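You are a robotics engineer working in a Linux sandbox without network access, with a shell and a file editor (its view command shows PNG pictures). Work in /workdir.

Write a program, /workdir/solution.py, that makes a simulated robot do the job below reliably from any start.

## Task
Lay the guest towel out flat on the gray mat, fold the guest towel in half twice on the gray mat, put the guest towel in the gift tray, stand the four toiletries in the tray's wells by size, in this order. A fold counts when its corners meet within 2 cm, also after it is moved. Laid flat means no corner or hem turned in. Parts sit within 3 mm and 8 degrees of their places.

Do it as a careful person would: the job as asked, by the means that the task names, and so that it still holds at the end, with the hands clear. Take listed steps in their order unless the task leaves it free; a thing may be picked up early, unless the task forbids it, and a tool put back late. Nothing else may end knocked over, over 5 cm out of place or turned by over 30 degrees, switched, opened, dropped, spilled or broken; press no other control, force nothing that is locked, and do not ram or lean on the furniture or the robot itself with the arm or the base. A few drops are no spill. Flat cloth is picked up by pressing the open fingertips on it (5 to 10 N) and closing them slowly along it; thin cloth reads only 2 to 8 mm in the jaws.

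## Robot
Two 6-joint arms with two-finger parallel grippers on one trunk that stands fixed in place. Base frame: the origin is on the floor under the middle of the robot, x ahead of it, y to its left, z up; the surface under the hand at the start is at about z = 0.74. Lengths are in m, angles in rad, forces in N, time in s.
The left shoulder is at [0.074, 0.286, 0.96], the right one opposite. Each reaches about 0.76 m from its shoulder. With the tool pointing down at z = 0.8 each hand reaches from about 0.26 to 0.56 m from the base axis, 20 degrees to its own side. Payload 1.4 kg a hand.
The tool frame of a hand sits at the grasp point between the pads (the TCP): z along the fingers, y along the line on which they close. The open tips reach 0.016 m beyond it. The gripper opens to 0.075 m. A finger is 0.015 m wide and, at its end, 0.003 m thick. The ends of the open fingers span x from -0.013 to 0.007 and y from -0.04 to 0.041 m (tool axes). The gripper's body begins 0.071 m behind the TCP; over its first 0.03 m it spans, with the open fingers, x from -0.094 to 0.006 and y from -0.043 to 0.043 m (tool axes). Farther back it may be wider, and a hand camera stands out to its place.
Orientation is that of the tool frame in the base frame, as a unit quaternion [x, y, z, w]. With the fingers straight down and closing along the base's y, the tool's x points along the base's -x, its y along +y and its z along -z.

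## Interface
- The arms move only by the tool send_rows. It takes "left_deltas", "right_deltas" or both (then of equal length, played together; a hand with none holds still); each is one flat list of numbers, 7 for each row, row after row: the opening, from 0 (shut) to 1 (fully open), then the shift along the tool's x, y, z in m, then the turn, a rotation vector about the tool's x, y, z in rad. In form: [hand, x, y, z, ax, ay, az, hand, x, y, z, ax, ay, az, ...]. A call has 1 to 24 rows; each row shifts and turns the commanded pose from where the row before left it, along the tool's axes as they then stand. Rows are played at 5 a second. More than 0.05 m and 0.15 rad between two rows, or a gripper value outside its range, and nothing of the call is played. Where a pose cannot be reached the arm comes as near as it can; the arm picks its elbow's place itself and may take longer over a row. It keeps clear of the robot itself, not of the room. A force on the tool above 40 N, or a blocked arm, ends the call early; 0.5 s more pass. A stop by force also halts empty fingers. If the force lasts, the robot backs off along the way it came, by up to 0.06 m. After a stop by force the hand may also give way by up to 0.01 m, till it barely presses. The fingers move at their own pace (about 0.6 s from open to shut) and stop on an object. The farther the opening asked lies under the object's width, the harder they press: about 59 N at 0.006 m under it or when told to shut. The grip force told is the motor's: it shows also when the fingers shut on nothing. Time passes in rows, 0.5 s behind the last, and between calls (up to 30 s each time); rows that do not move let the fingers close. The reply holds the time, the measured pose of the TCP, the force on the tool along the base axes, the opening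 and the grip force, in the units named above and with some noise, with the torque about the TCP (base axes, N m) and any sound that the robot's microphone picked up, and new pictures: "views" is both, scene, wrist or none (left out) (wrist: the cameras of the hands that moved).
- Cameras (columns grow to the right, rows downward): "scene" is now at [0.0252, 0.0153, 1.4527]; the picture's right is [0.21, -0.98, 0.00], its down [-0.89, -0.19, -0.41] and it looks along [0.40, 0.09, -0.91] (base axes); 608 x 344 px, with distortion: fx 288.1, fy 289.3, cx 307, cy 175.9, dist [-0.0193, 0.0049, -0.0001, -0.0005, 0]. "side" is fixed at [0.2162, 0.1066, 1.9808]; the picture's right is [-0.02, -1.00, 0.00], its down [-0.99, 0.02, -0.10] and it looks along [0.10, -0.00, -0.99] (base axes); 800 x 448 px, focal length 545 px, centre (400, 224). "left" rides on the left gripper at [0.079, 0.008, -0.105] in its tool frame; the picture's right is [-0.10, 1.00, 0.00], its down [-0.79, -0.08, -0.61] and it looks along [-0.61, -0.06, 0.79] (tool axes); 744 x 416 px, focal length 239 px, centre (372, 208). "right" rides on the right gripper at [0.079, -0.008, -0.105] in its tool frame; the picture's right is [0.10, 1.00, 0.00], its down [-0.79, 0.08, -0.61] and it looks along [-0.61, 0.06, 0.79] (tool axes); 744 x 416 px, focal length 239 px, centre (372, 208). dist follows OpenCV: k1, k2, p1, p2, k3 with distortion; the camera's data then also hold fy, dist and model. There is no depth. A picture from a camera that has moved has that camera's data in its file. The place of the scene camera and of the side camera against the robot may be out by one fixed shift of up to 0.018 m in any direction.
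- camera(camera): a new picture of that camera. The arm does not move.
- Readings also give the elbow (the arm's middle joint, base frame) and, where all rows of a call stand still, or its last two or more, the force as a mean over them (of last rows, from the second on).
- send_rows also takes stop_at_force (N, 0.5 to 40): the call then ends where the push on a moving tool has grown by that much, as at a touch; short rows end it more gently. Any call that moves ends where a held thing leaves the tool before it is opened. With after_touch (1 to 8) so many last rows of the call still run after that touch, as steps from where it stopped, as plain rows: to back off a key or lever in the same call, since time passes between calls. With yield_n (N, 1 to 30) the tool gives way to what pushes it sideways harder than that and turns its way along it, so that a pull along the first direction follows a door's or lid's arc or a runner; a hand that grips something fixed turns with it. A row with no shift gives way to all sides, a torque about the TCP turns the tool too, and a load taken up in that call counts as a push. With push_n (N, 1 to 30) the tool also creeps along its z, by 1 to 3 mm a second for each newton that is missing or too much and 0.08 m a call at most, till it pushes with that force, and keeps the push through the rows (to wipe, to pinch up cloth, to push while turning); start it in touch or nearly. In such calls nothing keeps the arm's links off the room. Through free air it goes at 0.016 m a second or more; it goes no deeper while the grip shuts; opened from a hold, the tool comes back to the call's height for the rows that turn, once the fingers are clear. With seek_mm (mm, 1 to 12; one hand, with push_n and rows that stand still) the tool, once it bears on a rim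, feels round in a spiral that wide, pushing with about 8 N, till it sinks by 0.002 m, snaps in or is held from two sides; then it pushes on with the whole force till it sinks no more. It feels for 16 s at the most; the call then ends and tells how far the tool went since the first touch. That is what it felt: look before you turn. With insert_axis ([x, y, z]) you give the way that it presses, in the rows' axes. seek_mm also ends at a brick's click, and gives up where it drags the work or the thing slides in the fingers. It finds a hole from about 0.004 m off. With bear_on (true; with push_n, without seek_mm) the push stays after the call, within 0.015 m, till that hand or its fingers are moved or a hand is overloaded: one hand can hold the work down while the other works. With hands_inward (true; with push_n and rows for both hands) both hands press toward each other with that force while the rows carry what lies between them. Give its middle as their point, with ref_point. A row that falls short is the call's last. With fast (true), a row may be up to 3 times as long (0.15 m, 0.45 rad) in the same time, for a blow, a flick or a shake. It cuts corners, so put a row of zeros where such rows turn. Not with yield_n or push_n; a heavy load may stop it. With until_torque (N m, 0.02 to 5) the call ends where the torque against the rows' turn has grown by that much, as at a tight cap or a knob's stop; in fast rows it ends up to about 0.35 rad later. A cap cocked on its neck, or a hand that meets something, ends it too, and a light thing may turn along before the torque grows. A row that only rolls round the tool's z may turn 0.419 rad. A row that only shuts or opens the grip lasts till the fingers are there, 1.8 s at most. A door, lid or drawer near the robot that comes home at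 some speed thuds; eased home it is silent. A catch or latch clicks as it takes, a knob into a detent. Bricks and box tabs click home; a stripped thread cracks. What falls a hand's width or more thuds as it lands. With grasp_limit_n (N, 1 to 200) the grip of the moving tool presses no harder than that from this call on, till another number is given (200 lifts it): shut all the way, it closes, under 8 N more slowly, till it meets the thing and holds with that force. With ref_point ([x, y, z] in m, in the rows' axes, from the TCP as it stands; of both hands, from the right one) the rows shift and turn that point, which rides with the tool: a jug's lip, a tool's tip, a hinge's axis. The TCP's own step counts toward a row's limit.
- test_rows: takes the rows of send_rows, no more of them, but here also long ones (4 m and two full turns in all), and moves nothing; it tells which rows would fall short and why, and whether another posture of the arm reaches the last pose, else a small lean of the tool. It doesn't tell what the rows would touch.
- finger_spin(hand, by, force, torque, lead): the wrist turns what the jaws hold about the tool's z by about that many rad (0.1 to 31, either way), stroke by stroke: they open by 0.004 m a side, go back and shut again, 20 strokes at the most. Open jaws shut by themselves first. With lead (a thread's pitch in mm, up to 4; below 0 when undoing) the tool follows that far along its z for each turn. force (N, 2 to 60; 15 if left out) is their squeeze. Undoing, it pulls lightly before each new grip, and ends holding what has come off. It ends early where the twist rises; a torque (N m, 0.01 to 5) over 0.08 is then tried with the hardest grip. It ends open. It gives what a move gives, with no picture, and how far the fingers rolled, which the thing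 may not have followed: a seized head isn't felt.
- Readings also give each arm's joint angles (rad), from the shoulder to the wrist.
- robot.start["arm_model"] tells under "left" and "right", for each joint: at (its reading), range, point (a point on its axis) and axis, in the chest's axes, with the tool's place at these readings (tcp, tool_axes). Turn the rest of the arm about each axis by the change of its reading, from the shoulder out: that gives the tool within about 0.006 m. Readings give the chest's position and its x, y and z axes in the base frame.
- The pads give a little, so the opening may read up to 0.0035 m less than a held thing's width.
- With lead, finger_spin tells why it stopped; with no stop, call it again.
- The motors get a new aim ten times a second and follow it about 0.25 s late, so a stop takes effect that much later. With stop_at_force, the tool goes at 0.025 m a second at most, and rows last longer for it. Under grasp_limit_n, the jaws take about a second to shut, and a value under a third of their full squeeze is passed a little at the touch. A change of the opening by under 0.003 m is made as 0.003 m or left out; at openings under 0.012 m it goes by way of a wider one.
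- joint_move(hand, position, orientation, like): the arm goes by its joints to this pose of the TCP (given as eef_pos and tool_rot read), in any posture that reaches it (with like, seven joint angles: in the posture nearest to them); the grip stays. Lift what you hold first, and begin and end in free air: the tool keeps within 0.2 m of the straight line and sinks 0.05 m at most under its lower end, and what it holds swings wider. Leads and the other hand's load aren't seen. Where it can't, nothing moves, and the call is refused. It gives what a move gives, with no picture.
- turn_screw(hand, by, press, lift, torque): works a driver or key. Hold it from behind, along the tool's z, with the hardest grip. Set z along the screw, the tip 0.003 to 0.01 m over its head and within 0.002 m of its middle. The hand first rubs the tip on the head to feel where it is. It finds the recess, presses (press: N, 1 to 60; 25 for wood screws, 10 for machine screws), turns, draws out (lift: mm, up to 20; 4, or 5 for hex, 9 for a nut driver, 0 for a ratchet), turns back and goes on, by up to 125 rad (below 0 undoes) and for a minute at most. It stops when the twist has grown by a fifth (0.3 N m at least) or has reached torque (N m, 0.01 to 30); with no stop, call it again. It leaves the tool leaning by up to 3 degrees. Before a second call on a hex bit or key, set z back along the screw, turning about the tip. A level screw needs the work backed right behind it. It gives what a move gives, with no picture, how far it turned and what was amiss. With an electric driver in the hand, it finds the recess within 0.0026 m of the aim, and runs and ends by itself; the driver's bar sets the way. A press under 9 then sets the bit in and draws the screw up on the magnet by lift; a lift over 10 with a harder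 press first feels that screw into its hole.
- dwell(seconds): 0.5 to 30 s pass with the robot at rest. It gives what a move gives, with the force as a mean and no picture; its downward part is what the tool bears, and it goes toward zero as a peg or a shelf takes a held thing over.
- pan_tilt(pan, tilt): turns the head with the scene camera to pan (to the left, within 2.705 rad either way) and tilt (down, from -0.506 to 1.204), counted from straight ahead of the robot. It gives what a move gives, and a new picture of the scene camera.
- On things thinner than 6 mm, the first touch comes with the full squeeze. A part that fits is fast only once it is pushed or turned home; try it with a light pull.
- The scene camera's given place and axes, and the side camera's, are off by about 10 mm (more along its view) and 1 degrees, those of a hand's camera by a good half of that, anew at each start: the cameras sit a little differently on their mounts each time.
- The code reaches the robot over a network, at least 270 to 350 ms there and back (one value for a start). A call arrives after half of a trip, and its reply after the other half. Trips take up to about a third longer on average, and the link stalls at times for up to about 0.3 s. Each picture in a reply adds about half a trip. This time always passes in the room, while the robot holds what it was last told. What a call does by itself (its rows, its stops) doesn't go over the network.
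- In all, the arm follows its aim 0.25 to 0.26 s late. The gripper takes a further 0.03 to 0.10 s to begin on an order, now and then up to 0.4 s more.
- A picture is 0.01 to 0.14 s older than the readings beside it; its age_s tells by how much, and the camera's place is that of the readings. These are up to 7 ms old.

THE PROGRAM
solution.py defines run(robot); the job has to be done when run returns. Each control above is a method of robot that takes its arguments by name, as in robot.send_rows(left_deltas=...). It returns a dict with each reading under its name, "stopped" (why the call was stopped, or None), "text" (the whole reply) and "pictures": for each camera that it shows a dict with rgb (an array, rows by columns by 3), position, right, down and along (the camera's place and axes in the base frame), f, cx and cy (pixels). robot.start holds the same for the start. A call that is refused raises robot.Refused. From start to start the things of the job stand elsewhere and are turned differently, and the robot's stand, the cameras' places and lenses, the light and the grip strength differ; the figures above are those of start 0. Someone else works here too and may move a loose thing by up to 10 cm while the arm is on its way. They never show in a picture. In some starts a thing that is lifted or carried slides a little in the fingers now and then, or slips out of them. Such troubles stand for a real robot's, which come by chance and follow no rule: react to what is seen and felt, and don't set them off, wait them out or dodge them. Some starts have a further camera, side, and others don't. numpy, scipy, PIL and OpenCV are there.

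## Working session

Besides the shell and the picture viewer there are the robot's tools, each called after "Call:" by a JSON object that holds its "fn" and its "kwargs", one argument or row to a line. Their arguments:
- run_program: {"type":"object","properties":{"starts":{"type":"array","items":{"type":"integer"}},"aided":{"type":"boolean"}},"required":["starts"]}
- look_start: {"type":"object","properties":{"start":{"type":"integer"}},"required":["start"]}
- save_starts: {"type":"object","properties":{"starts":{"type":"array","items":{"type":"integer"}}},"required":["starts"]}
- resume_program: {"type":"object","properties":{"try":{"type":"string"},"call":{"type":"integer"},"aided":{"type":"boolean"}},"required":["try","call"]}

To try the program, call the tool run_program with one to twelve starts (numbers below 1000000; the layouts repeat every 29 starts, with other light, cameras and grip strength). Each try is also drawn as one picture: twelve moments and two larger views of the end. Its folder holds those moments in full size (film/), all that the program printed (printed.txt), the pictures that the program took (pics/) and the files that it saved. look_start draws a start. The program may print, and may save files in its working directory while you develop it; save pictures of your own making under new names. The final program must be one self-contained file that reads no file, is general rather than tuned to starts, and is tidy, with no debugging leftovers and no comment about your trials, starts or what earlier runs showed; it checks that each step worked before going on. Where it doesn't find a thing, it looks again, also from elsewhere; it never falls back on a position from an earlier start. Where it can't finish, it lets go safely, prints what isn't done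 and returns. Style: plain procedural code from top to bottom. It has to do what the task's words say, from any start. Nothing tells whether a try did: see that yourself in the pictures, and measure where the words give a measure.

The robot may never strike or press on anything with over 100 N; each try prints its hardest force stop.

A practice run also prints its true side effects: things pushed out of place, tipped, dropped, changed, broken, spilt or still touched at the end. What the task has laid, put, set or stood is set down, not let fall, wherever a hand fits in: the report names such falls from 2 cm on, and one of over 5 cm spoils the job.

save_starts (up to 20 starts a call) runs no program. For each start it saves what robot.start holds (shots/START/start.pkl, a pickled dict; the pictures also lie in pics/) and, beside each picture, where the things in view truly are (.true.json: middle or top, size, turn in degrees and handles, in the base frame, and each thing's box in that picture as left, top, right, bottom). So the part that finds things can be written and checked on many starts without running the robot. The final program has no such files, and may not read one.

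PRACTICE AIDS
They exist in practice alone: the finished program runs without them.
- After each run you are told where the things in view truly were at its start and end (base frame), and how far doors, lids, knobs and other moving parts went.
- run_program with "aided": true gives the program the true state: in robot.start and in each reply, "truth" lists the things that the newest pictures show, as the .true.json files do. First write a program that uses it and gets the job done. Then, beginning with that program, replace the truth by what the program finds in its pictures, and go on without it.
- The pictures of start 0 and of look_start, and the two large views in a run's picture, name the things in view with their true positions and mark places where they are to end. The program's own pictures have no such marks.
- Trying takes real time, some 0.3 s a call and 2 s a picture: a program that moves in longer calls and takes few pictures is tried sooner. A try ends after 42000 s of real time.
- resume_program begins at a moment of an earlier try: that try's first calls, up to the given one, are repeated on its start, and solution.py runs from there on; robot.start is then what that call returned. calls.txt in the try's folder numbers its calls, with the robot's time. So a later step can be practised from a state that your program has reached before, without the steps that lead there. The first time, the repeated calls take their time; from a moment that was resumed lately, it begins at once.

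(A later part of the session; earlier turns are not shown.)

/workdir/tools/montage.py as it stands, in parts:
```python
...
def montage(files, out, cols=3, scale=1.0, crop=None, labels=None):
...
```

```bash
cd /workdir; cat src/h_cloth.py src/dev.py src/x2.py; cat tools/plan.py tools/lg.py tools/summ.py tools/env.py
```

```text
# ---------------------------------------------------------------- handling the towel

def pinch_axes(hand, spot, yaw, jaw, inward=(0.0, 0.0), play=0.5, z=MAT_TOP, without=()):
    """Axes for a pinch, and their cost: near the yaw, with both fingertips about level."""
    turns, tilts, cants = (a.ravel() for a in np.meshgrid(
        np.linspace(-play, play, 9), np.arange(-0.8, 0.81, 0.05), np.linspace(-0.16, 0.16, 5), indexing="ij"))
    forward = ray(yaw + turns)
    leans = forward * tilts[:, None] + left_of(forward) * cants[:, None] + inward
    cost = np.abs(tilts) + 1.5 * np.abs(turns) + 3 * np.abs(cants)
    return best_axes(hand, at(spot, z + 0.003), leaned(yaw + turns, leans), cost, jaw, 0.012, without, 0.2)


def job_axes(hand, job):
    return pinch_axes(hand, job["at"] + job["offset"], job["yaw"], job["jaw"], job["inward"], job["play"])


def holding(hand):
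    return grip_width(hand) > 0.0012


def tip_job(hand, tip, inset=0.026):
    """A pinch across a tip's middle line."""
    jobs = [dict(at=tip["at"], out=tip["out"], offset=-tip["out"] * inset, yaw=heading(tip["out"]) + half, jaw=0.04,
                 inward=np.zeros(2), z=CLOTH_TOP, play=0.4, aim=True) for half in (0.0, np.pi)]
    return min(jobs, key=lambda job: job_axes(hand, job)[1] + 0.3 * abs(wrap(job["yaw"] - bearing(hand, tip["at"]))))


def hem_job(corner, across, along, depth=0.025, side=0.016, jaw=0.035):
    """A pinch on a hem beside a corner; across and along point from the corner into the cloth."""
    return dict(at=np.array(corner), out=-unit(across + along), offset=across * (depth - jaw / 2) + along * side,
                yaw=heading(across) + np.pi / 2, jaw=jaw, inward=across * 0.08, z=CLOTH_TOP, play=0.5, aim=True)


def pinch_once(jobs, push):
    axes = {h: job_axes(h, job)[0] for h, job in jobs.items()}
    hover = {h: at(job["at"] + job["offset"] + axes[h][:2, 0] * 0.02, job["z"] + 0.055) for h, job in jobs.items()}
    if not travel({h: (hover[h], aloft(h, hover[h], *yaw_and_lean(axes[h]), JAW)[0]) for h in jobs}, JAW, "wrist"):
        return
    goals, floors = {}, {}
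    for hand, job in jobs.items():
        tip = tip_near(seen(hand), job["at"], job["out"], job["z"]) if job["aim"] else None
        log("servo", hand, job["at"], tip and tip["at"])
        if tip:
            job["at"] = tip["at"]
        R = job_axes(hand, job)[0]
        floors[hand] = at(job["at"] + job["offset"], job["z"] - 0.003)
        goals[hand] = floors[hand] - R[:, 2] * (TIP + 0.012 / -R[2, 2]), R
    if not move({h: [step(goals[h][0] + UP * 0.004, goals[h][1], jobs[h]["jaw"], 3)] for h in jobs}):
        return
    settle(goals, 0.002, 2)
    move({h: [step(rows=7)] for h in jobs}, push_n=push)
    log("down", {h: fingertip(h) - floors[h] for h in jobs})
    move({h: [step(jaw=0.0, rows=4)] for h in jobs}, push_n=push)
    for hand, job in jobs.items():
        job["met"], job["held_yaw"] = fingertip(hand), yaw_and_lean(measured(hand)[1])[0]
        log("met", hand, job["met"] - floors[hand], np.round(yaw_and_lean(measured(hand)[1])[1], 2))
    move({h: [air_step(h, aimed_tip(h) + UP * 0.025, *yaw_and_lean(state["aim"][h][1]), 0.0, 2)] for h in jobs}, views="wrist")
    log("held", {h: grip_width(h) for h in jobs})


def pinch(jobs):
    """Pinch up the cloth. A job tells a tip (at, out, z), the offset from it, and the hand's yaw, jaw and lean inward.

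    Returns whether all hands hold cloth; each job learns where its tip was and where the fingers met."""
    for push in (6.0, 9.0):
        empty = {h: job for h, job in jobs.items() if not ("met" in job and holding(h) and state["jaw"][h] == 0)}
        if empty:
            pinch_once(empty, push)
        for job in empty.values():
            job["offset"] = job["offset"] - job["out"] * 0.004 * ("met" in job and push == 6.0)
    return all("met" in job and holding(h) and state["jaw"][h] == 0 for h, job in jobs.items())


def let_go(hands, jaw=0.04, back=0.0):
    move({h: [step(jaw=jaw)] for h in hands})
    move({h: [air_step(h, aimed_tip(h) + UP * 0.05 + back, *yaw_and_lean(state["aim"][h][1]), jaw, 3)] for h in hands}, views="wrist")


def work_place():
    """Where the flat towel lies best for both hands: the middle of its near hem, and the heading across it."""
    mat, best = state["mat"], (np.inf, None)
    for v in np.arange(-0.12, 0.25, 0.01):
        for u in np.arange(-MAT[0] + 0.02, MAT[0] - SHORT - 0.005, 0.01):
            pose = np.append(from_frame([u, v], mat), mat[2])
            rim = from_frame(box_points([0, -LONG / 2, 0], [SHORT, LONG / 2, 0], (9, 9, 1))[:, :2], pose)
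            room = min(box_distance(in_frame(rim, p), half).min() - rounding for p, half, rounding, _ in state["solids"].values())
            corner = from_frame([0.0, -LONG / 2], pose)
            cost = 3 * length(corner - arm_base("right"))
            if room < 0.035 or rim[:, 0].min() < PLATE_EDGE + 0.085 or cost > best[0]:
                continue
            cost += max(pinch_axes("right", corner + ray(mat[2] + np.pi / 2) * shift, mat[2] + np.pi / 2, 0.04)[1] for shift in (0.0, 0.02))
            if cost < best[0]:
                best = cost, pose
    log("place", best)
    return best[1]

# ---- DEV
import os, pickle, time as _time
np.set_printoptions(precision=4,suppress=True,linewidth=200)
def startno(): return int(os.getcwd().split('start')[-1].split('_')[0])
def log(*a):
    with open('log.txt','a') as f: print(f"[{state['reply']['time_s']:.0f}]" if state else '',*a,file=f)
class Spy:
    def __init__(s,robot):
        s.r=robot; s.start=robot.start; s.Refused=robot.Refused; s.seen=set(os.listdir('pics')); s.n=0; s.t0=_time.time(); s.truth=robot.start.get('truth'); s.known={}; s.note(s.truth)
        s.rec('start',{},robot.start,sorted(f for f in s.seen if f.endswith('png')))
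    def note(s,t):
        for th in (t if isinstance(t,list) else t['things']) if t else []:
            if 'centre' in th: s.known[th['name']]=th
    def rec(s,name,kw,r,files):
        d={k:v for k,v in r.items() if k!='pictures'}
        d['pictures']={c:{k:v for k,v in p.items() if k!='rgb'} for c,p in (r.get('pictures') or {}).items()}
        with open('trace.pkl','ab') as f: pickle.dump(dict(n=s.n,call=name,kw=kw,reply=d,files=files,real=_time.time()-s.t0,aim=dict(state.get('aim',{})),mount=dict(state.get('mount',{})),st={k:state.get(k) for k in ('error','head','cast','mat','mount','tray','solids','things')}),f)
    def __getattr__(s,name):
        fn=getattr(s.r,name)
        def call(**kw):
            r=fn(**kw); s.n+=1
            now=set(os.listdir('pics')); files=sorted(f for f in now-s.seen if f.endswith('png')); s.seen=now
            s.rec(name,kw,r,files)
            if r.get('truth'): s.truth=r['truth']; s.note(s.truth)
            hs=[h for h in HANDS if h+'_deltas' in kw]
            with open('log.txt','a') as f:
                print(f"  #{s.n} t={r.get('time_s')} real={_time.time()-s.t0:.0f} {name}",{k:(len(v)//7 if 'deltas' in k else v) for k,v in kw.items()},
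                  *[f"{h[0]} {r[h+'_eef_pos']} F{r[h+'_ft_force']} w{r[h+'_grip_width']} g{r[h+'_finger_force']}" for h in hs if h+'_eef_pos' in r],(r.get('stopped') or '')[:90],['NOTE '+l[:170] for l in r['text'].split('\n') if 'out of reach' in l or 'leant' in l or 'sound' in l or 'thud' in l] or '',files,file=f)
            return r
        return call
def true_thing(name): return state['robot'].known.get(name)
def tw(tag=''):
    T=true_thing('guest towel')
    if T is None: log(tag,'no towel'); return state.get('T')
    c=np.array(T['own_corners']); state['T']=c
    log(tag,'TOWEL',c.tolist(),'open',T['lies_open'],'top',T['top_z'],'edges',np.round(np.linalg.norm(c-np.roll(c,-1,0),axis=1),3),'diag',np.round(np.linalg.norm(c[:2]-c[2:],axis=1),3))
    return c

def truth_solids():
    t,b=true_thing('gift tray'),true_thing('black prep board')
    if t: state['solids']['tray']=(np.array([*t['centre'][:2],np.radians(t['yaw'])]),TRAY_HALF,0,RIM)
    state['solids']['board']=(np.array([*b['centre'][:2],np.radians(b['yaw']+90)]) if b else state['mat']+[-0.01,-0.28,0],BOARD_HALF,0,BOARD_TOP)
    for k in ['hand cream pot','bath salts tube','rose oil vial','balm stick']:
        t=true_thing(k)
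        if t: state['solids'][k]=(np.array([*t['centre'][:2],0]),np.zeros(2),max(t['size'][:2])/2,t['foot_top_z'][1])
def scene(tag,hands):
    if hands: park(hands)
    view=look('scene'); c=tw(tag)
    rim,shown=towel_outline(view)
    T=tips(rim,shown); log('area',round(area(rim)/LONG/SHORT,3),'tips',[(t['at'].round(3).tolist(),round(float(t['angle']),1)) for t in T])
    return c,rim,shown,T
def play(legs,**k):
    return move({h:[l[h] for l in legs] for h in legs[0]},**k)
def hang(tip,centre,place,H,twist):
    job=tip_job('left',tip)
    if not pinch({'left':job}): log('MISS'); return let_go(['left'])
    goal=from_frame([0.05,-LONG/2+0.05],place); d=unit(goal-from_frame([0.19,LONG/2],place))
    yaw=unwound('left',job['at'],job['held_yaw']); y2=wrap(yaw+heading(d)-heading(tip['out'])+twist+0.5)-0.5; y2=np.clip(y2,-2.1,1.0)
    log('hang',H,yaw,y2)
    a=aimed_tip('left'); top=goal-d*(H+0.03)*0.95
    if H<0.4: path=[air_step('left',at(a[:2]*0.6+top*0.4,0.745+H*0.55),yaw),air_step('left',at(top,0.745+H),(yaw+y2)/2),step(rows=2)]
    else:
        path=[air_step('left',at(centre,0.745+H*0.4),yaw),air_step('left',at(centre,0.745+H),yaw)]
        path+=[air_step('left',at(centre+(top-centre)*t,0.745+H),yaw+(y2-yaw)*t) for t in(0.33,0.66,1)]+[step(rows=3)]
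    move({'left':path},speed=0.045,views='scene'); tw('hung')
    move({'left':[air_step('left',at(top+(goal-top)*t,0.755+H*z),y2) for t,z in((0.2,0.8),(0.5,0.45),(0.8,0.15),(1,0))]},speed=0.04)
    let_go(['left'],0.035)
def spread(jobs,place,span=0.335):
    if not pinch(jobs): log('MISS'); return let_go(HANDS)
    u,w=ray(place[2]),left_of(ray(place[2])); yaws={}; y0={}
    for h,j in jobs.items():
        b=bearing(h,from_frame([0,SIDE[h]*0.17],place)); y0[h]=unwound(h,j['at'],j['held_yaw'])
        yaws[h]=b+np.clip(y0[h]+wrap(heading(-u+w*SIDE[h])-heading(j['out']))-b,-1.6,1.6)
    log('spread',y0,yaws)
    def both(x,z,wd=span,rows=1): return {h:air_step(h,at(from_frame([x,SIDE[h]*wd/2],place),z),yaws[h],rows=rows) for h in HANDS}
    mid={h:air_step(h,at(aimed_tip(h)[:2]*0.6+0.4*from_frame([0.1,SIDE[h]*span/2],place),0.9),(y0[h]+yaws[h])/2) for h in HANDS}
    ok=play([mid,both(0.12,1.03,span-0.02),both(0.17,1.04),both(0.17,1.04,rows=2)],speed=0.04,views='scene'); tw('hung2')
    log('held',{h:grip_width(h) for h in jobs},length(fingertip('left')-fingertip('right')))
    play([both(SHORT+0.05,1.02),both(SHORT+0.05,1.015,rows=2),both(SHORT+0.01,0.96),both(0.125,0.81),both(0.06,0.765),both(0.03,0.757)],speed=0.035); tw('laid')
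    let_go(HANDS)
def order(c,place):
    L=in_frame(c,place)
    def pick(sx,sy): return c[np.argmax((L-L.mean(0))@np.array([sx/SHORT,sy/LONG])),:2]
    return pick(-1,1),pick(-1,-1),pick(1,1),pick(1,-1)
def run(robot):
    n=startno(); robot=Spy(robot); begin(robot); v=n//29%12
    ok=survey(); log('survey',ok,state.get('mat'),state.get('caltray'),true_thing('gift tray'))
    truth_solids()
    place=state['place']=work_place(); log('variant',v); hands=[]; hangs=0
    for attempt in range(6):
        c,rim,shown,T=scene(f'look{attempt}',hands); hands=HANDS
        flat=flat_corners(rim,shown)
        if flat is not None:
            nl,nr,fl,fr=order(flat,place); u=unit(fl+fr-nl-nr); w=left_of(u)
            cost=job_axes('right',hem_job(nr,u,w))[1]; log('FLAT',cost,flat.tolist())
            if cost<10: break
        options=[]
        for score,a,b in long_hems(rim,T):
            r,l=sorted((a,b),key=lambda t:t['at'][1])
            jobs={'left':tip_job('left',l),'right':tip_job('right',r)}
            costs=[job_axes(h,jobs[h])[1] for h in HANDS]; log('pair',round(score,2),l['at'],r['at'],costs)
            if max(costs)<10: options.append(jobs)
        if options and attempt: spread(options[0],place); continue
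        if attempt==5: return
        centre=rim.mean(0)
        tip=min(T,key=lambda t:t['angle']-8*length(t['at']-centre)+job_axes('left',tip_job('left',t))[1])
        if attempt==0: tip=min(T,key=lambda t:length(t['at']-c[2,:2]))
        H,twist=[(0.33,0),(0.47,0),(0.47,-1.1),(0.47,-2.2),(0.47,-3.1),(0.33,0)][(v+hangs)%6]
        hang(tip,centre,place,H,twist); hangs+=1; hands=['left']
    else: return
    depth=(0.025,0.018,0.032,0.025)[v%4]; endz=(0.765,0.76,0.765,0.775)[v%4]
    jobs={'left':hem_job(nl,u,-w,depth),'right':hem_job(nr,u,w,depth)}
    if not pinch(jobs): return log('MISS')
    for drag in np.arange(0,max(nr[0]-0.235,0.001),0.02):
        if aloft('right',at(fr-u*(drag+0.01)+w*0.016,endz),jobs['right']['held_yaw'],jaw=0.04)[1]<0.65: break
    log('drag',drag,'depth',depth,'endz',endz)
    start={h:j['met'][:2]-u*drag for h,j in jobs.items()}
    if drag: play([{h:air_step(h,at(start[h]+u*0.01,0.775),j['held_yaw']) for h,j in jobs.items()}],speed=0.02,views='both'); c=tw('dragged'); nl,nr,fl,fr=order(c,place)
    end={'left':fl-u*depth-w*0.016,'right':fr-u*depth+w*0.016}
    play([{h:air_step(h,at(start[h]+(end[h]-start[h])*t,z),j['held_yaw']) for h,j in jobs.items()} for t,z in((0.15,0.795),(0.35,0.825),(0.55,0.83),(0.78,0.805))],speed=0.025,views='both'); tw('over')
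    goals={h:air_step(h,at(end[h],endz),j['held_yaw'])[:2] for h,j in jobs.items()}
    move({h:[step(*goals[h],rows=4)] for h in jobs}); settle(goals,0.002,2,'wrist'); tw('folded')
    log('tips',{h:fingertip(h)-at(end[h],endz) for h in jobs})
    let_go(HANDS,0.05)
    c,rim,shown,T=scene('fold1',HANDS)
    L=(c[:,:2]-c[:,:2].mean(0))@w; lc,rc=c[L>0,:2].mean(0),c[L<0,:2].mean(0)
    if (L>0).sum()!=2 or max(length(c[0]-c[1]),length(c[2]-c[3]))>0.06: return
    depth=(0.03,0.04,0.022)[v%3]; side=(0.06,0.03)[v//3%2]; log('depth',depth,'side',side)
    job=hem_job(lc,-w,-u,depth,side,depth+0.012); job['yaw']=heading(u); job['z']=0.748
    if not pinch({'left':job}): return log('MISS')
    a=job['met'][:2]; b=rc+w*depth-u*side
    move({'left':[air_step('left',at(a+(b-a)*t,z),job['held_yaw']) for t,z in((0.12,0.81),(0.3,0.86),(0.55,0.875),(0.8,0.835))]},speed=0.025,views='both'); tw('over2')
    goal=air_step('left',at(b,0.78),job['held_yaw'])[:2]
    move({'left':[step(*goal,rows=4)]}); settle({'left':goal},0.002,2,'wrist'); tw('folded2')
    let_go(['left'],0.06)
    c,rim,shown,T=scene('fold2',['left'])
    m=c[:,:2].mean(0); hand='left'
    job=hem_job(m,w,-u,0.035,(0.06,0.03)[v%2],0.05); job['yaw']=heading(u); job['z']=0.755; job['aim']=False
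    if not pinch({hand:job}): return log('MISS')
    a=job['met'][:2]
    move({hand:[air_step(hand,at(a+w*0.08,0.87),job['held_yaw']),air_step(hand,at(a+w*0.16,0.95),job['held_yaw']),step(rows=3)]},speed=0.03,views='both'); tw('carried')
    move({hand:[air_step(hand,at(a+w*0.17,0.915),job['held_yaw']),air_step(hand,at(a+w*0.08,0.84),job['held_yaw']),air_step(hand,at(a,0.76),job['held_yaw'])]},speed=0.025,views='both'); tw('set')
    let_go([hand],0.05)
    scene('moved',[hand])
# montage of scene pictures, cropped around the mat's free part; usage: plan.py out cols run [run...]
import sys; sys.path.insert(0,'/workdir/tools')
from env import *
load_src('a_base','b_move','c_see','d_survey',g=globals())
ims=[];labs=[]
for run in sys.argv[3:]:
    run,_,rng=run.partition(':'); tr=trace(run); mine=[]
    for e in tr[6:]:
        r=full_reply(run,e)
        if 'scene' not in r['pictures']: continue
        state.update({k:v for k,v in tr[-1]['st'].items()})
        v=picture('scene',r); m=state['mat']
        g=plan_grid(0.002,m[:2]+[-0.27,-0.22],m[:2]+[0.22,0.42])[::-1,::-1]
        px=project(v,at(g,0.745)).astype(np.float32); im=cv2.remap(v['rgb'],px[...,0],px[...,1],cv2.INTER_CUBIC)
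        T=things(r).get('guest towel')
        if T:
            for c,nm in zip(T['own_corners'],'ABCD'):
                q=on_level(v,project(v,c),0.745)[:2]; q=((g[0,0]-q)/0.002)[::-1].astype(int)
                cv2.circle(im,tuple(map(int,q)),2,(255,0,0),-1); cv2.putText(im,nm,(int(q[0])+3,int(q[1])-3),0,0.4,(255,255,0))
        mine.append((im,f"{run[4:]} #{e['n']} {T and T['lies_open']}"))
    if rng: mine=[mine[int(k)] for k in rng.split(',') if -len(mine)<=int(k)<len(mine)]
    ims+=[a for a,b in mine]; labs+=[b for a,b in mine]
montage(ims,sys.argv[1],int(sys.argv[2]),labels=labs)
import sys,re
for run in sys.argv[2:]:
    print('==',run)
    for l in open(f'/workdir/runs/{run}/log.txt'):
        if re.search(sys.argv[1],l):
            l=re.sub(r'np\.float64\(([-\d.e]+)\)',lambda m:'%.3f'%float(m.group(1)),l.rstrip()); l=re.sub(r'array\(|\)|\'','',l); l=re.sub(r' +',' ',l)
            l=re.sub(r'(?<![\d])0\.','.',l); l=re.sub(r' edges .*','',l); print(l[:210])
import sys,re,glob
for d in sorted(glob.glob(f'/workdir/runs/{sys.argv[1]}_start*'),key=lambda s:int(s.split('start')[-1])):
    out=[]
    for l in open(d+'/log.txt'):
        m=re.match(r'\[\d+\] (look\d+|fold1|fold2|moved|\w+) TOWEL .* open ([\d.]+)',l)
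        if m and re.match('look|fold[12]$|moved',m.group(1)): out.append(f'{m.group(1)}={m.group(2)}')
        elif re.match(r'\[\d+\] hang',l): out.append('H('+','.join('%.1f'%float(x) for x in l.split()[2:5])+')')
        elif re.match(r'\[\d+\] spread',l): out.append('S')
        elif re.match(r'\[\d+\] held.*: 0\.0[,}]',l): out.append('miss')
        elif 'MISS' in l: out.append('MISS')
        elif 'FLAT' in l: out.append('FLAT')
        elif 'stopped in' in l: out.append('STOP#'+l.split()[0][1:])
        elif 'NOTE' in l: out.append('NOTE#'+l.split()[0][1:])
    print(d.split('/')[-1],' '.join(out))
import sys,os,glob,pickle,json,numpy as np
sys.path.insert(0,'/workdir/tools')
from PIL import Image
from montage import montage
import viz
def load_src(*names,g=None):
    for n in names: exec(compile(open(f'/workdir/src/{n}.py').read(),n,'exec'),g)
def trace(run):
    out=[]
    with open(f'/workdir/runs/{run}/trace.pkl','rb') as f:
        while True:
            try: out.append(pickle.load(f))
            except EOFError: break
    return out
def full_reply(run,e):
    r=dict(e['reply']); r['pictures']={c:dict(p) for c,p in r['pictures'].items()}
    for c in list(r['pictures']):
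        f=[x for x in e['files'] if x.endswith(f'_{c}.png')]
        if f: r['pictures'][c]['rgb']=np.array(Image.open(f'/workdir/runs/{run}/pics/{f[-1]}').convert('RGB')); r['pictures'][c]['file']=f[-1]
        else: del r['pictures'][c]
    return r
def things(reply):
    t=reply.get('truth') or []
    return {th['name']+('_top' if 'top' in th else ''):th for th in (t if isinstance(t,list) else t['things'])}
np.set_printoptions(precision=4,suppress=True,linewidth=200)
def draw_edges(g,view,rows,window=3,im=None):
    import cv2
    im=view['rgb'].copy() if im is None else im
    px,n,off,w,inv=g['find_edges'](view,rows,window)
    for p,o,ww,i in zip(px,off,w,inv):
        if i>0: cv2.circle(im,tuple(p.round().astype(int)),1,(0,255,0) if ww>0.3 and abs(o)<1.5 else (255,255,0) if ww>0.3 else (255,0,0),-1)
    return im
```

```bash
cd /workdir; python tools/summ.py 008; python tools/plan.py tmp/m.png 6 008_start0 008_start151 >/dev/null; python -c "
from PIL import Image; print(Image.open('/workdir/tmp/m.png').size)"
```

```text
008_start0 look0=0.31 H(0.3,0.1,1.0) look1=0.38 S look2=0.47 S look3=0.79 S look4=0.93 miss miss MISS look5=0.96 FLAT fold1=0.5 fold2=0.33 STOP#109 moved=0.34
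008_start31 look0=0.31 H(0.5,0.1,1.0) look1=0.48 STOP#26 miss S look2=0.85 miss STOP#53 miss MISS look3=0.85 H(0.5,2.1,1.0) look4=0.54 miss H(0.5,-1.8,1.0) STOP#84 look5=0.4
008_start62 look0=0.31 H(0.5,0.2,0.1) look1=0.42 H(0.5,1.2,-1.0) look2=0.46 H(0.5,-2.1,1.0) look3=0.5 H(0.3,-1.7,-2.0) look4=0.48 H(0.3,0.8,1.0) look5=0.37
008_start100 look0=0.31 H(0.5,0.1,-1.0) look1=0.41 H(0.5,0.6,-1.9) look2=0.52 S look3=0.49 miss miss MISS look4=0.53 H(0.3,1.1,-2.0) look5=0.3
008_start117 look0=0.31 H(0.5,0.2,-1.9) look1=0.43 H(0.3,0.7,-2.0) look2=0.37 H(0.3,1.2,1.0) look3=0.48 H(0.5,-1.9,-2.0) look4=0.52 H(0.5,-1.9,-2.1) look5=0.52
008_start151 look0=0.31 H(0.3,0.2,1.0) look1=0.45 miss S look2=0.78 S look3=1.0 miss STOP#64 miss MISS look4=0.98 S look5=0.98 S
008_start189 look0=0.31 H(0.3,0.1,1.0) look1=0.26 H(0.5,1.4,1.0) look2=0.44 H(0.5,1.1,0.1) look3=0.36 H(0.5,0.3,-1.0) NOTE#54 NOTE#55 look4=0.21 H(0.5,-1.0,1.0) look5=0.27
008_start219 look0=0.31 H(0.5,0.1,1.0) look1=0.42 H(0.5,0.8,0.1) look2=0.37 H(0.5,0.7,-1.0) look3=0.48 H(0.5,1.4,1.0) look4=0.53 H(0.3,-1.6,-2.0) look5=0.43
008_start257 look0=0.31 H(0.5,0.1,0.1) look1=0.44 H(0.5,1.1,-1.0) look2=0.46 H(0.5,0.9,-1.9) look3=0.39 H(0.3,0.8,1.0) look4=0.4 H(0.3,1.4,1.0) look5=0.56 S
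008_start269 look0=0.31 H(0.5,0.2,-1.0) look1=0.44 H(0.5,1.0,1.0) look2=0.52 H(0.3,0.5,1.0) look3=0.48 H(0.3,1.1,1.0) look4=0.6 STOP#65 H(0.5,1.1,1.0) look5=0.5
008_start312 look0=0.31 H(0.5,0.2,-1.9) look1=0.56 H(0.3,0.2,-2.0) look2=0.4 S look3=0.92 H(0.3,0.6,-2.0) look4=0.41 S look5=0.64 S
008_start329 look0=0.31 H(0.3,0.2,1.0) look1=0.38 H(0.3,1.3,1.0) look2=0.42 H(0.5,1.3,1.0) look3=0.4 H(0.5,-1.7,-2.1) look4=0.42 STOP#64 H(0.5,1.0,-1.0) look5=0.37
(1920, 1230)
```

View /workdir/tmp/m.png

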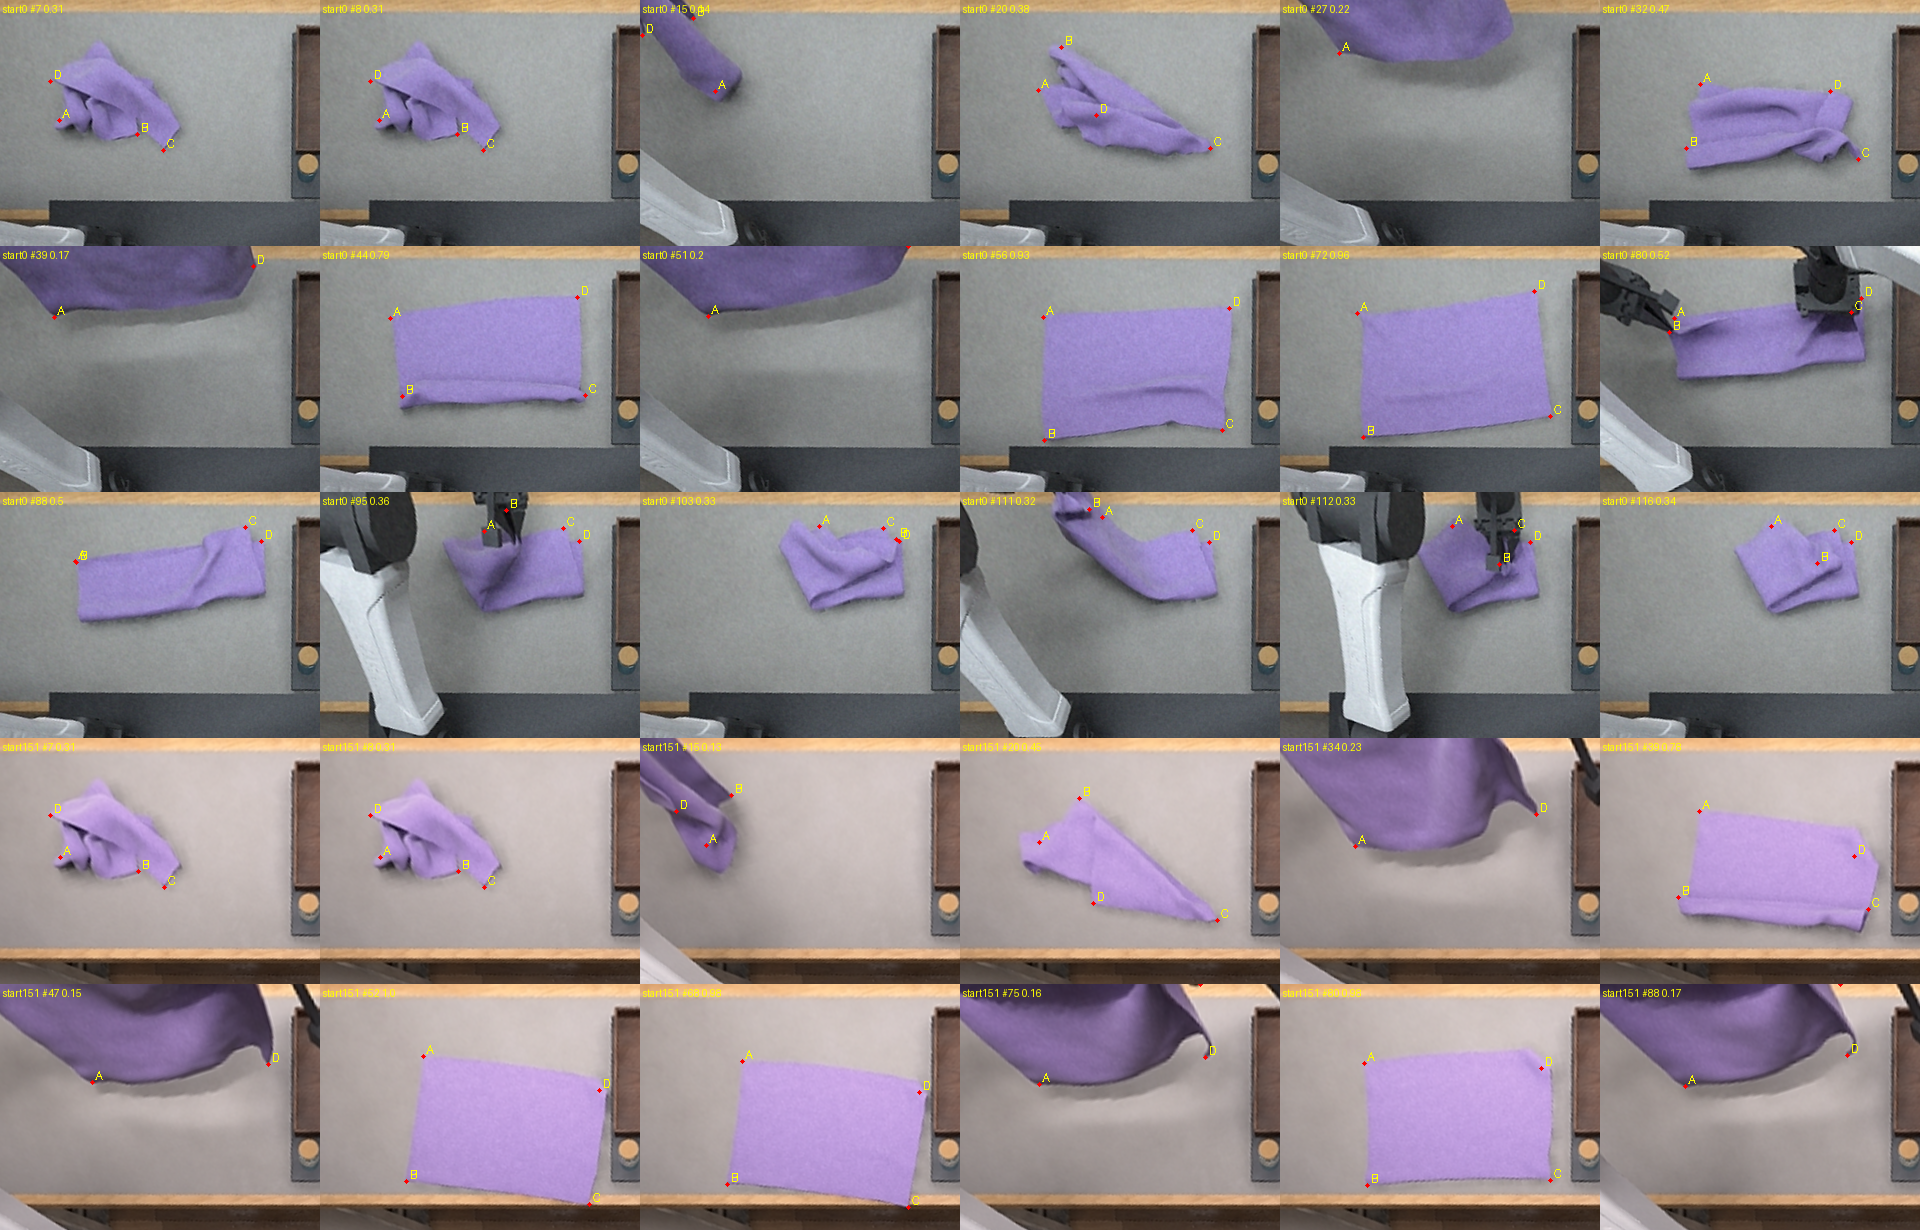

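```bash
cd /workdir; awk '/look4 TOWEL/{f=1} f' runs/008_start0/log.txt | sed -E 's/np\.float64\(([-0-9.e]+)\)/\1/g; s/array\(|\)//g; s/ +/ /g; s/real=[0-9]+ send_rows//; s/_deltas//g' | cut -c1-250 | grep -v "^ #.*'fast'" | head -120
```

```text
[150] look4 TOWEL [[0.451, 0.438, 0.744], [0.203, 0.434, 0.749], [0.225, 0.081, 0.743], [0.47, 0.066, 0.743]] open 0.93 top 0.761 edges [0.248 0.354 0.245 0.372] diag [0.423 0.455]
[150] area 0.911 tips [([0.228, 0.081], 1.6, ([0.472, 0.067], 1.7, ([0.454, 0.435], 1.8, ([0.208, 0.431], 1.8]
[150] pair 0.46 [0.4536 0.4354] [0.4716 0.0674] [6.661338147750939e-16, 0.48000000000000065]
[150] pair 1.17 [0.2076 0.4314] [0.2276 0.0814] [0.3000000000000007, 0.45000000000000073]
[154] servo left [0.4536 0.4354] [0.4556 0.4354]
[154] servo right [0.4716 0.0674] [0.4696 0.0664]
 #58 t=155.4  {'left': 3, 'right': 3} l [0.4377, 0.4187, 0.772] F[-6.5, -3.3, 1.4] w0.04 g0.0 r [0.4486, 0.0807, 0.7728] F[-0.2, -0.3, 3.3] w0.0395 g0.1 []
 #59 t=156.4  {'left': 1, 'right': 1} l [0.4353, 0.4165, 0.767] F[5.2, 2.5, -0.4] w0.04 g0.0 r [0.4502, 0.0844, 0.7716] F[-10.7, -7.9, 1.0] w0.0395 g0.0 []
 #60 t=158.7  {'push_n': 6.0, 'left': 7, 'right': 7} l [0.4366, 0.4175, 0.7574] F[-1.0, -0.1, 10.9] w0.04 g0.0 r [0.4503, 0.0866, 0.7634] F[-8.6, -8.2, 8.3] w0.0396 g0.3 []
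[159] down {'left': [0.0014, 0. , 0.0007], 'right': [0.0003, 0.0004, 0.0027]}
 #61 t=170.3  {'push_n': 6.0, 'left': 4, 'right': 4} l [0.4357, 0.4171, 0.7575] F[0.1, -1.2, 10.0] w0.0039 g36.9 r [0.4513, 0.0889, 0.7597] F[-9.3, -8.7, 9.1] w0.0 g2.3 []
[170] met left [ 0.0005 -0.0004 0.0008] [ 0. -0.01]
[170] met right [ 0.0013 0.0027 -0.001 ] [0.1 0.13]
 #62 t=171.5  {'left': 2, 'right': 2, 'views': 'wrist'} l [0.4383, 0.4182, 0.7743] F[0.6, 1.1, -3.4] w0.0038 g36.0 r [0.4523, 0.0886, 0.773] F[1.1, 0.5, -3.5] w0.0 g0.0 ['079_left.png', '079_right.png']
[172] held {'left': 0.0038, 'right': 0.0}
[174] servo right [0.4696 0.0664] [0.4816 0.0804]
 #64 t=175.7  {'right': 3} r [0.4551, 0.0978, 0.7708] F[-10.4, -8.8, 1.6] w0.0395 g0.1 []
 #65 t=176.8  {'right': 1} r [0.4587, 0.1019, 0.7735] F[-10.4, -9.3, 1.4] w0.0395 g0.0 []
 #66 t=179.0  {'push_n': 9.0, 'right': 7} r [0.4616, 0.1078, 0.7633] F[-7.9, -8.2, 12.1] w0.0396 g0.4 []
[179] down {'right': [0.0027, 0.0053, 0.0022]}
 #67 t=181.3  {'push_n': 9.0, 'right': 4} r [0.4616, 0.1101, 0.7598] F[-5.8, -4.8, 11.1] w0.0 g41.5 []
[181] met right [ 0.0025 0.0077 -0.0014] [0.1 0.15]
 #68 t=182.5  {'right': 2, 'views': 'wrist'} r [0.4621, 0.1075, 0.7703] F[1.6, 1.2, -3.7] w0.0 g40.8 ['086_right.png']
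[182] held {'right': 0.0}
[182] MISS
 #69 t=184.2  {'left': 1, 'right': 1} l [0.4377, 0.4189, 0.7757] F[0.3, 1.1, -2.1] w0.0398 g0.1 r [0.4617, 0.1067, 0.772] F[-1.6, -2.2, -2.0] w0.04 g0.2 []
 #70 t=185.6  {'left': 3, 'right': 3, 'views': 'wrist'} l [0.4403, 0.4203, 0.8237] F[1.5, -0.3, -4.0] w0.0398 g0.1 r [0.4629, 0.108, 0.8212] F[1.7, 0.6, -3.5] w0.04 g0.0 ['088_left.png', '088_right.png']
 #72 t=None real=1644 camera {'camera': 'scene'} ['090_scene.png']
[189] look5 TOWEL [[0.456, 0.448, 0.75], [0.209, 0.437, 0.749], [0.253, 0.064, 0.743], [0.504, 0.096, 0.743]] open 0.96 top 0.751 edges [0.247 0.376 0.253 0.355] diag [0.434 0.451]
[189] area 0.938 tips [([0.258, 0.063], 1.7, ([0.506, 0.097], 1.6, ([0.462, 0.445], 1.3, ([0.214, 0.435], 1.8]
[189] FLAT 6.661338147750939e-16 [[0.2575923394511404, 0.06338940198322746], [0.5055923394511406, 0.09738940198322749], [0.4615923394511406, 0.4453894019832278], [0.21359233945114037, 0.4353894019832278]]
[193] servo left [0.2136 0.4354] [0.2106 0.4354]
[193] servo right [0.2576 0.0634] [0.2546 0.0634]
 #74 t=194.9  {'left': 3, 'right': 3} l [0.2143, 0.4288, 0.7668] F[-2.8, -2.6, 1.9] w0.0351 g0.0 r [0.2577, 0.077, 0.765] F[-3.2, -7.5, 1.7] w0.0354 g0.1 []
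 #75 t=196.0  {'left': 1, 'right': 1} l [0.2157, 0.4285, 0.7643] F[0.9, 0.8, 1.7] w0.0351 g0.1 r [0.2574, 0.0884, 0.7687] F[-2.6, -8.4, 1.7] w0.0354 g0.1 []
 #76 t=197.0  {'left': 1, 'right': 1} l [0.2144, 0.4273, 0.7642] F[2.4, 3.1, -3.9] w0.0351 g0.0 r [0.2551, 0.0822, 0.7663] F[3.2, 6.7, -2.2] w0.0354 g0.0 []
 #77 t=199.2  {'push_n': 6.0, 'left': 7, 'right': 7} l [0.2133, 0.425, 0.7607] F[0.8, 1.5, 10.3] w0.035 g0.1 r [0.2564, 0.0804, 0.7586] F[-2.9, -5.9, 11.5] w0.0354 g0.1 []
[199] down {'left': [ 0.0004, -0.0001, 0.0071], 'right': [-0.0009, -0.0037, 0.0017]}
 #78 t=206.3  {'push_n': 6.0, 'left': 4, 'right': 4} l [0.213, 0.4208, 0.7593] F[1.4, 2.9, 8.1] w0.0024 g21.0 r [0.2618, 0.0811, 0.7595] F[-1.5, -2.8, 9.2] w0.0034 g24.7 []
[206] met left [ 0.0004 -0.0045 0.006 ] [-0.13 -0.22]
[206] met right [ 0.0049 -0.003 0.0026] [ 0.11 -0. ]
 #79 t=207.5  {'left': 2, 'right': 2, 'views': 'wrist'} l [0.2158, 0.4252, 0.7773] F[1.0, 0.0, -3.4] w0.0022 g19.3 r [0.2591, 0.0828, 0.7747] F[0.6, 1.3, -4.0] w0.0034 g23.8 ['098_left.png', '098_right.png']
[208] held {'left': 0.0022, 'right': 0.0034}
[208] drag 0.0 depth 0.025 endz 0.765
 #80 t=210.8  {'left': 10, 'right': 10, 'views': 'both'} l [0.3875, 0.432, 0.8152] F[-5.6, -1.7, 0.7] w0.0022 g20.1 r [0.4211, 0.1025, 0.8182] F[-7.9, -8.8, -0.3] w0.0032 g23.8 ['099_left.png', '099_right.png', '099_scene.png']
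[211] over TOWEL [[0.449, 0.456, 0.746], [0.39, 0.433, 0.801], [0.423, 0.096, 0.806], [0.49, 0.083, 0.743]] open 0.52 top 0.815 edges [0.084 0.339 0.093 0.375] diag [0.366 0.369]
 #81 t=212.9  {'left': 4, 'right': 4} l [0.4343, 0.4341, 0.7769] F[-6.3, -2.6, 1.2] w0.0022 g19.8 r [0.4629, 0.1123, 0.7766] F[-1.5, -1.9, 3.5] w0.0032 g23.0 []
 #82 t=214.0  {'left': 1, 'right': 1} l [0.4316, 0.4289, 0.7754] F[6.7, 3.1, -2.9] w0.0022 g20.7 r [0.4781, 0.1173, 0.7834] F[-7.4, -6.8, 1.6] w0.0031 g23.1 []
 #83 t=215.1  {'left': 1, 'right': 1} l [0.4332, 0.4289, 0.7783] F[5.1, 3.7, -3.3] w0.0022 g19.8 r [0.4732, 0.1089, 0.7766] F[9.8, 11.2, -2.5] w0.0031 g22.6 []
 #84 t=216.1  {'left': 1, 'right': 1, 'views': 'wrist'} l [0.4333, 0.4292, 0.7785] F[0.2, 0.3, -2.6] w0.0022 g20.5 r [0.4733, 0.1088, 0.777] F[8.7, 10.9, -3.5] w0.0031 g22.9 ['103_left.png', '103_right.png']
[216] folded TOWEL [[0.455, 0.453, 0.747], [0.435, 0.43, 0.763], [0.475, 0.103, 0.763], [0.498, 0.084, 0.743]] open 0.48 top 0.777 edges [0.034 0.329 0.036 0.372] diag [0.351 0.352]
[216] tips {'left': [-0.0002, 0. , -0.0005], 'right': [-0.0013, -0.0034, -0.0061]}
 #85 t=218.0  {'left': 1, 'right': 1} l [0.4337, 0.4286, 0.7786] F[5.0, 2.7, -3.0] w0.0504 g0.0 r [0.4736, 0.1103, 0.7778] F[3.8, 3.1, 0.6] w0.05 g0.0 []
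 #86 t=219.5  {'left': 3, 'right': 3, 'views': 'wrist'} l [0.4383, 0.4297, 0.8271] F[0.7, 1.3, -2.9] w0.0504 g0.0 r [0.4762, 0.109, 0.8273] F[1.2, 1.7, -3.6] w0.05 g0.0 ['105_left.png', '105_right.png']
 #88 t=None real=1861 camera {'camera': 'scene'} ['108_scene.png']
[223] fold1 TOWEL [[0.455, 0.454, 0.746], [0.447, 0.447, 0.754], [0.521, 0.115, 0.747], [0.495, 0.082, 0.743]] open 0.5 top 0.767 edges [0.013 0.34 0.042 0.374] diag [0.345 0.368]
[223] area 0.496 tips [([0.396, 0.075], 1.8, ([0.494, 0.079], 2.0, ([0.526, 0.115], 1.9, ([0.46, 0.449], 1.7, ([0.336, 0.443], 1.7]
[223] depth 0.03 side 0.06
[226] servo left [0.451 0.4505] [0.458 0.4515]
 #90 t=227.6  {'left': 3} l [0.3938, 0.4471, 0.773] F[-6.2, -2.0, 1.5] w0.042 g0.0 []
 #91 t=228.6  {'left': 1} l [0.3957, 0.4416, 0.7718] F[4.8, 2.3, -1.1] w0.042 g0.0 []
 #92 t=230.8  {'push_n': 6.0, 'left': 7} l [0.3963, 0.4413, 0.76] F[0.0, 1.0, 11.3] w0.0419 g0.0 []
[231] down {'left': [ 0.0013, 0.0002, -0.0005]}
 #93 t=237.9  {'push_n': 6.0, 'left': 4} l [0.3934, 0.4375, 0.7618] F[-3.3, -1.1, 10.4] w0.0041 g14.5 []
[238] met left [-0.0017 -0.0039 0.0016] [-0.01 -0.1 ]
 #94 t=239.1  {'left': 2, 'views': 'wrist'} l [0.3978, 0.4398, 0.7788] F[0.6, 0.2, -3.1] w0.0036 g13.1 ['115_left.png']
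[239] held {'left': 0.0036}
 #95 t=243.2  {'left': 15, 'views': 'both'} l [0.436, 0.1898, 0.8476] F[-1.5, 0.9, 1.4] w0.0038 g13.2 ['116_left.png', '116_scene.png']
[243] over2 TOWEL [[0.515, 0.277, 0.743], [0.482, 0.205, 0.844], [0.521, 0.119, 0.743], [0.495, 0.086, 0.743]] open 0.36 top 0.852 edges [0.128 0.138 0.042 0.192] diag [0.158 0.157]
 #96 t=245.2  {'left': 4} l [0.4468, 0.1279, 0.7943] F[-8.1, 3.1, 1.0] w0.0038 g13.7 []
 #97 t=246.2  {'left': 1} l [0.4448, 0.1248, 0.7924] F[7.3, -1.0, -0.5] w0.0038 g13.3 []
 #98 t=247.3  {'left': 1} l [0.4452, 0.1236, 0.7933] F[6.9, -3.0, -2.6] w0.0038 g13.3 []
 #99 t=248.3  {'left': 1, 'views': 'wrist'} l [0.4454, 0.1238, 0.794] F[9.7, -2.7, -2.1] w0.0038 g13.4 ['120_left.png']
[248] folded2 TOWEL [[0.525, 0.248, 0.743], [0.491, 0.14, 0.789], [0.521, 0.118, 0.743], [0.495, 0.086, 0.743]] open 0.33 top 0.798 edges [0.122 0.059 0.041 0.165] diag [0.13 0.071]
 #100 t=249.9  {'left': 1} l [0.4466, 0.1232, 0.7952] F[6.2, -2.9, -0.6] w0.0599 g0.0 []
 #101 t=251.3  {'left': 3, 'views': 'wrist'} l [0.4484, 0.1215, 0.8419] F[2.0, 0.8, -3.3] w0.0599 g0.1 ['122_left.png']
 #103 t=None real=2260 camera {'camera': 'scene'} ['124_scene.png']
[255] fold2 TOWEL [[0.526, 0.247, 0.743], [0.488, 0.092, 0.761], [0.521, 0.118, 0.744], [0.495, 0.086, 0.743]] open 0.33 top 0.791 edges [0.161 0.045 0.041 0.164] diag [0.129 0.02 ]
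[255] area 0.327 tips [([0.392, 0.079], 1.8, ([0.494, 0.083], 2.1, ([0.524, 0.117], 2.1, ([0.526, 0.243], 2.2, ([0.538, 0.295], 1.6, ([0.494, 0.325], 2.2, ([0.482, 0.325], 2.2, ([0.36, 0.259], 2.1]
[258] servo left [0.5075 0.1357] None
 #105 t=259.9  {'left': 3} l [0.4481, 0.141, 0.7814] F[-8.4, 2.4, 0.7] w0.0498 g0.0 []
 #106 t=260.9  {'left': 1} l [0.4472, 0.1399, 0.7774] F[7.0, -2.7, -1.0] w0.0498 g0.1 []
 #107 t=262.1  {'left': 1} l [0.4477, 0.1388, 0.7785] F[-2.3, 1.3, -2.1] w0.0498 g0.1 []
 #108 t=264.3  {'push_n': 6.0, 'left': 7} l [0.4483, 0.1404, 0.7691] F[5.4, -3.2, 7.8] w0.0498 g0.1 []
[264] down {'left': [0.0018, 0.0005, 0.0011]}
 #109 t=266.7  {'push_n': 6.0, 'left': 4} l [0.4483, 0.1398, 0.7697] F[-0.3, -0.4, 3.2] w0.0242 g2.6 stopped in row 2 (left hand: the held thing left the tool; the commanded pose is now the []
[267] met left [ 0.0018 -0.0002 0.0017] [-0. 0.08]
 #110 t=268.0  {'left': 2, 'views': 'wrist'} l [0.4479, 0.1407, 0.7892] F[0.5, -1.1, -3.2] w0.007 g10.1 ['131_left.png']
[268] held {'left': 0.007}
 #111 t=271.4  {'left': 12, 'views': 'both'} l [0.4302, 0.302, 0.9624] F[-1.9, -0.6, -3.5] w0.0069 g9.4 ['132_left.png', '132_scene.png']
[271] carried TOWEL [[0.491, 0.293, 0.815], [0.444, 0.279, 0.898], [0.517, 0.14, 0.743], [0.494, 0.106, 0.743]] open 0.32 top 0.956 edges [0.096 0.221 0.041 0.2 ] diag [0.171 0.238]
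 #112 t=275.0  {'left': 12, 'views': 'both'} l [0.4429, 0.1463, 0.7778] F[-6.7, 3.9, 4.9] w0.0069 g10.0 ['133_left.png', '133_scene.png']
[275] set TOWEL [[0.526, 0.261, 0.743], [0.446, 0.166, 0.75], [0.517, 0.137, 0.745], [0.494, 0.104, 0.743]] open 0.33 top 0.774 edges [0.124 0.077 0.04 0.16 ] diag [0.124 0.079]
 #113 t=276.5  {'left': 1} l [0.4451, 0.1428, 0.7768] F[-1.0, 0.3, 2.2] w0.0498 g0.0 []
 #114 t=278.0  {'left': 3, 'views': 'wrist'} l [0.4486, 0.1409, 0.8211] F[0.6, 0.1, -2.9] w0.0498 g0.0 ['135_left.png']
 #116 t=None real=2513 camera {'camera': 'scene'} ['137_scene.png']
[281] moved TOWEL [[0.526, 0.264, 0.743], [0.446, 0.168, 0.754], [0.517, 0.136, 0.743], [0.494, 0.103, 0.743]] open 0.34 top 0.783 edges [0.125 0.079 0.04 0.164] diag [0.128 0.082]
[281] area 0.324 tips [([0.39, 0.091], 1.8, ([0.492, 0.099], 2.1, ([0.518, 0.133], 2.1, ([0.518, 0.133], 2.1, ([0.518, 0.133], 2.1, ([0.544, 0.255], 1.9, ([0.48, 0.335], 1.7, ([0.354, 0.263], 2.1]
```

```bash
cd /workdir; cat tools/montage.py; ls runs/008_start0/pics | grep png | sed -n '70,150p' | tr '\n' ' '; cat > tools/wr.py <<'E'
# wrist crops: wr.py out cols run:file,file ...
import sys; sys.path.insert(0,'/workdir/tools')
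from env import *
import cv2
ims=[];labs=[]
for a in sys.argv[3:]:
    run,_,fs=a.partition(':')
    for f in fs.split(','):
        f=f[:-1].zfill(3)+'_'+{'l':'left','r':'right','s':'scene'}[f[-1]]
        im=np.array(Image.open(f'/workdir/runs/{run}/pics/{f}.png').convert('RGB'))
        im=im[::-1,::-1][110:350,222:522] if 'scene' not in f else im[60:300,150:450]
        ims.append(cv2.resize(np.ascontiguousarray(im),None,fx=1.3,fy=1.3,interpolation=cv2.INTER_CUBIC)); labs.append(run[4:]+' '+f)
montage(ims,sys.argv[1],int(sys.argv[2]),labels=labs)
E
python tools/wr.py tmp/m.png 4 008_start0:79l,79r,86r,98l,98r,99l,99r,103l,103r,105l,105r,115l,116l,120l,131l,132l
```

```text
import sys, numpy as np
from PIL import Image, ImageDraw
def montage(files, out, cols=3, scale=1.0, crop=None, labels=None):
    ims=[]
    for i,f in enumerate(files):
        im=Image.open(f).convert('RGB') if isinstance(f,str) else Image.fromarray(f)
        if crop: im=im.crop(crop)
        if scale!=1: im=im.resize((int(im.width*scale),int(im.height*scale)),Image.LANCZOS)
        d=ImageDraw.Draw(im)
        lab=labels[i] if labels else (f if isinstance(f,str) else str(i))
        d.text((3,3),str(lab)[-40:],fill=(255,255,0))
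        ims.append(im)
    w=max(i.width for i in ims); h=max(i.height for i in ims)
    rows=(len(ims)+cols-1)//cols
    M=Image.new('RGB',(w*cols,h*rows))
    for k,im in enumerate(ims): M.paste(im,((k%cols)*w,(k//cols)*h))
    M.save(out)
if __name__=='__main__':
    montage(sys.argv[4:],sys.argv[1],int(sys.argv[2]),float(sys.argv[3]))
120_left.png 122_left.png 124_scene.png 125_left.png 131_left.png 132_left.png 132_scene.png 133_left.png 133_scene.png 135_left.png 137_scene.png 
```

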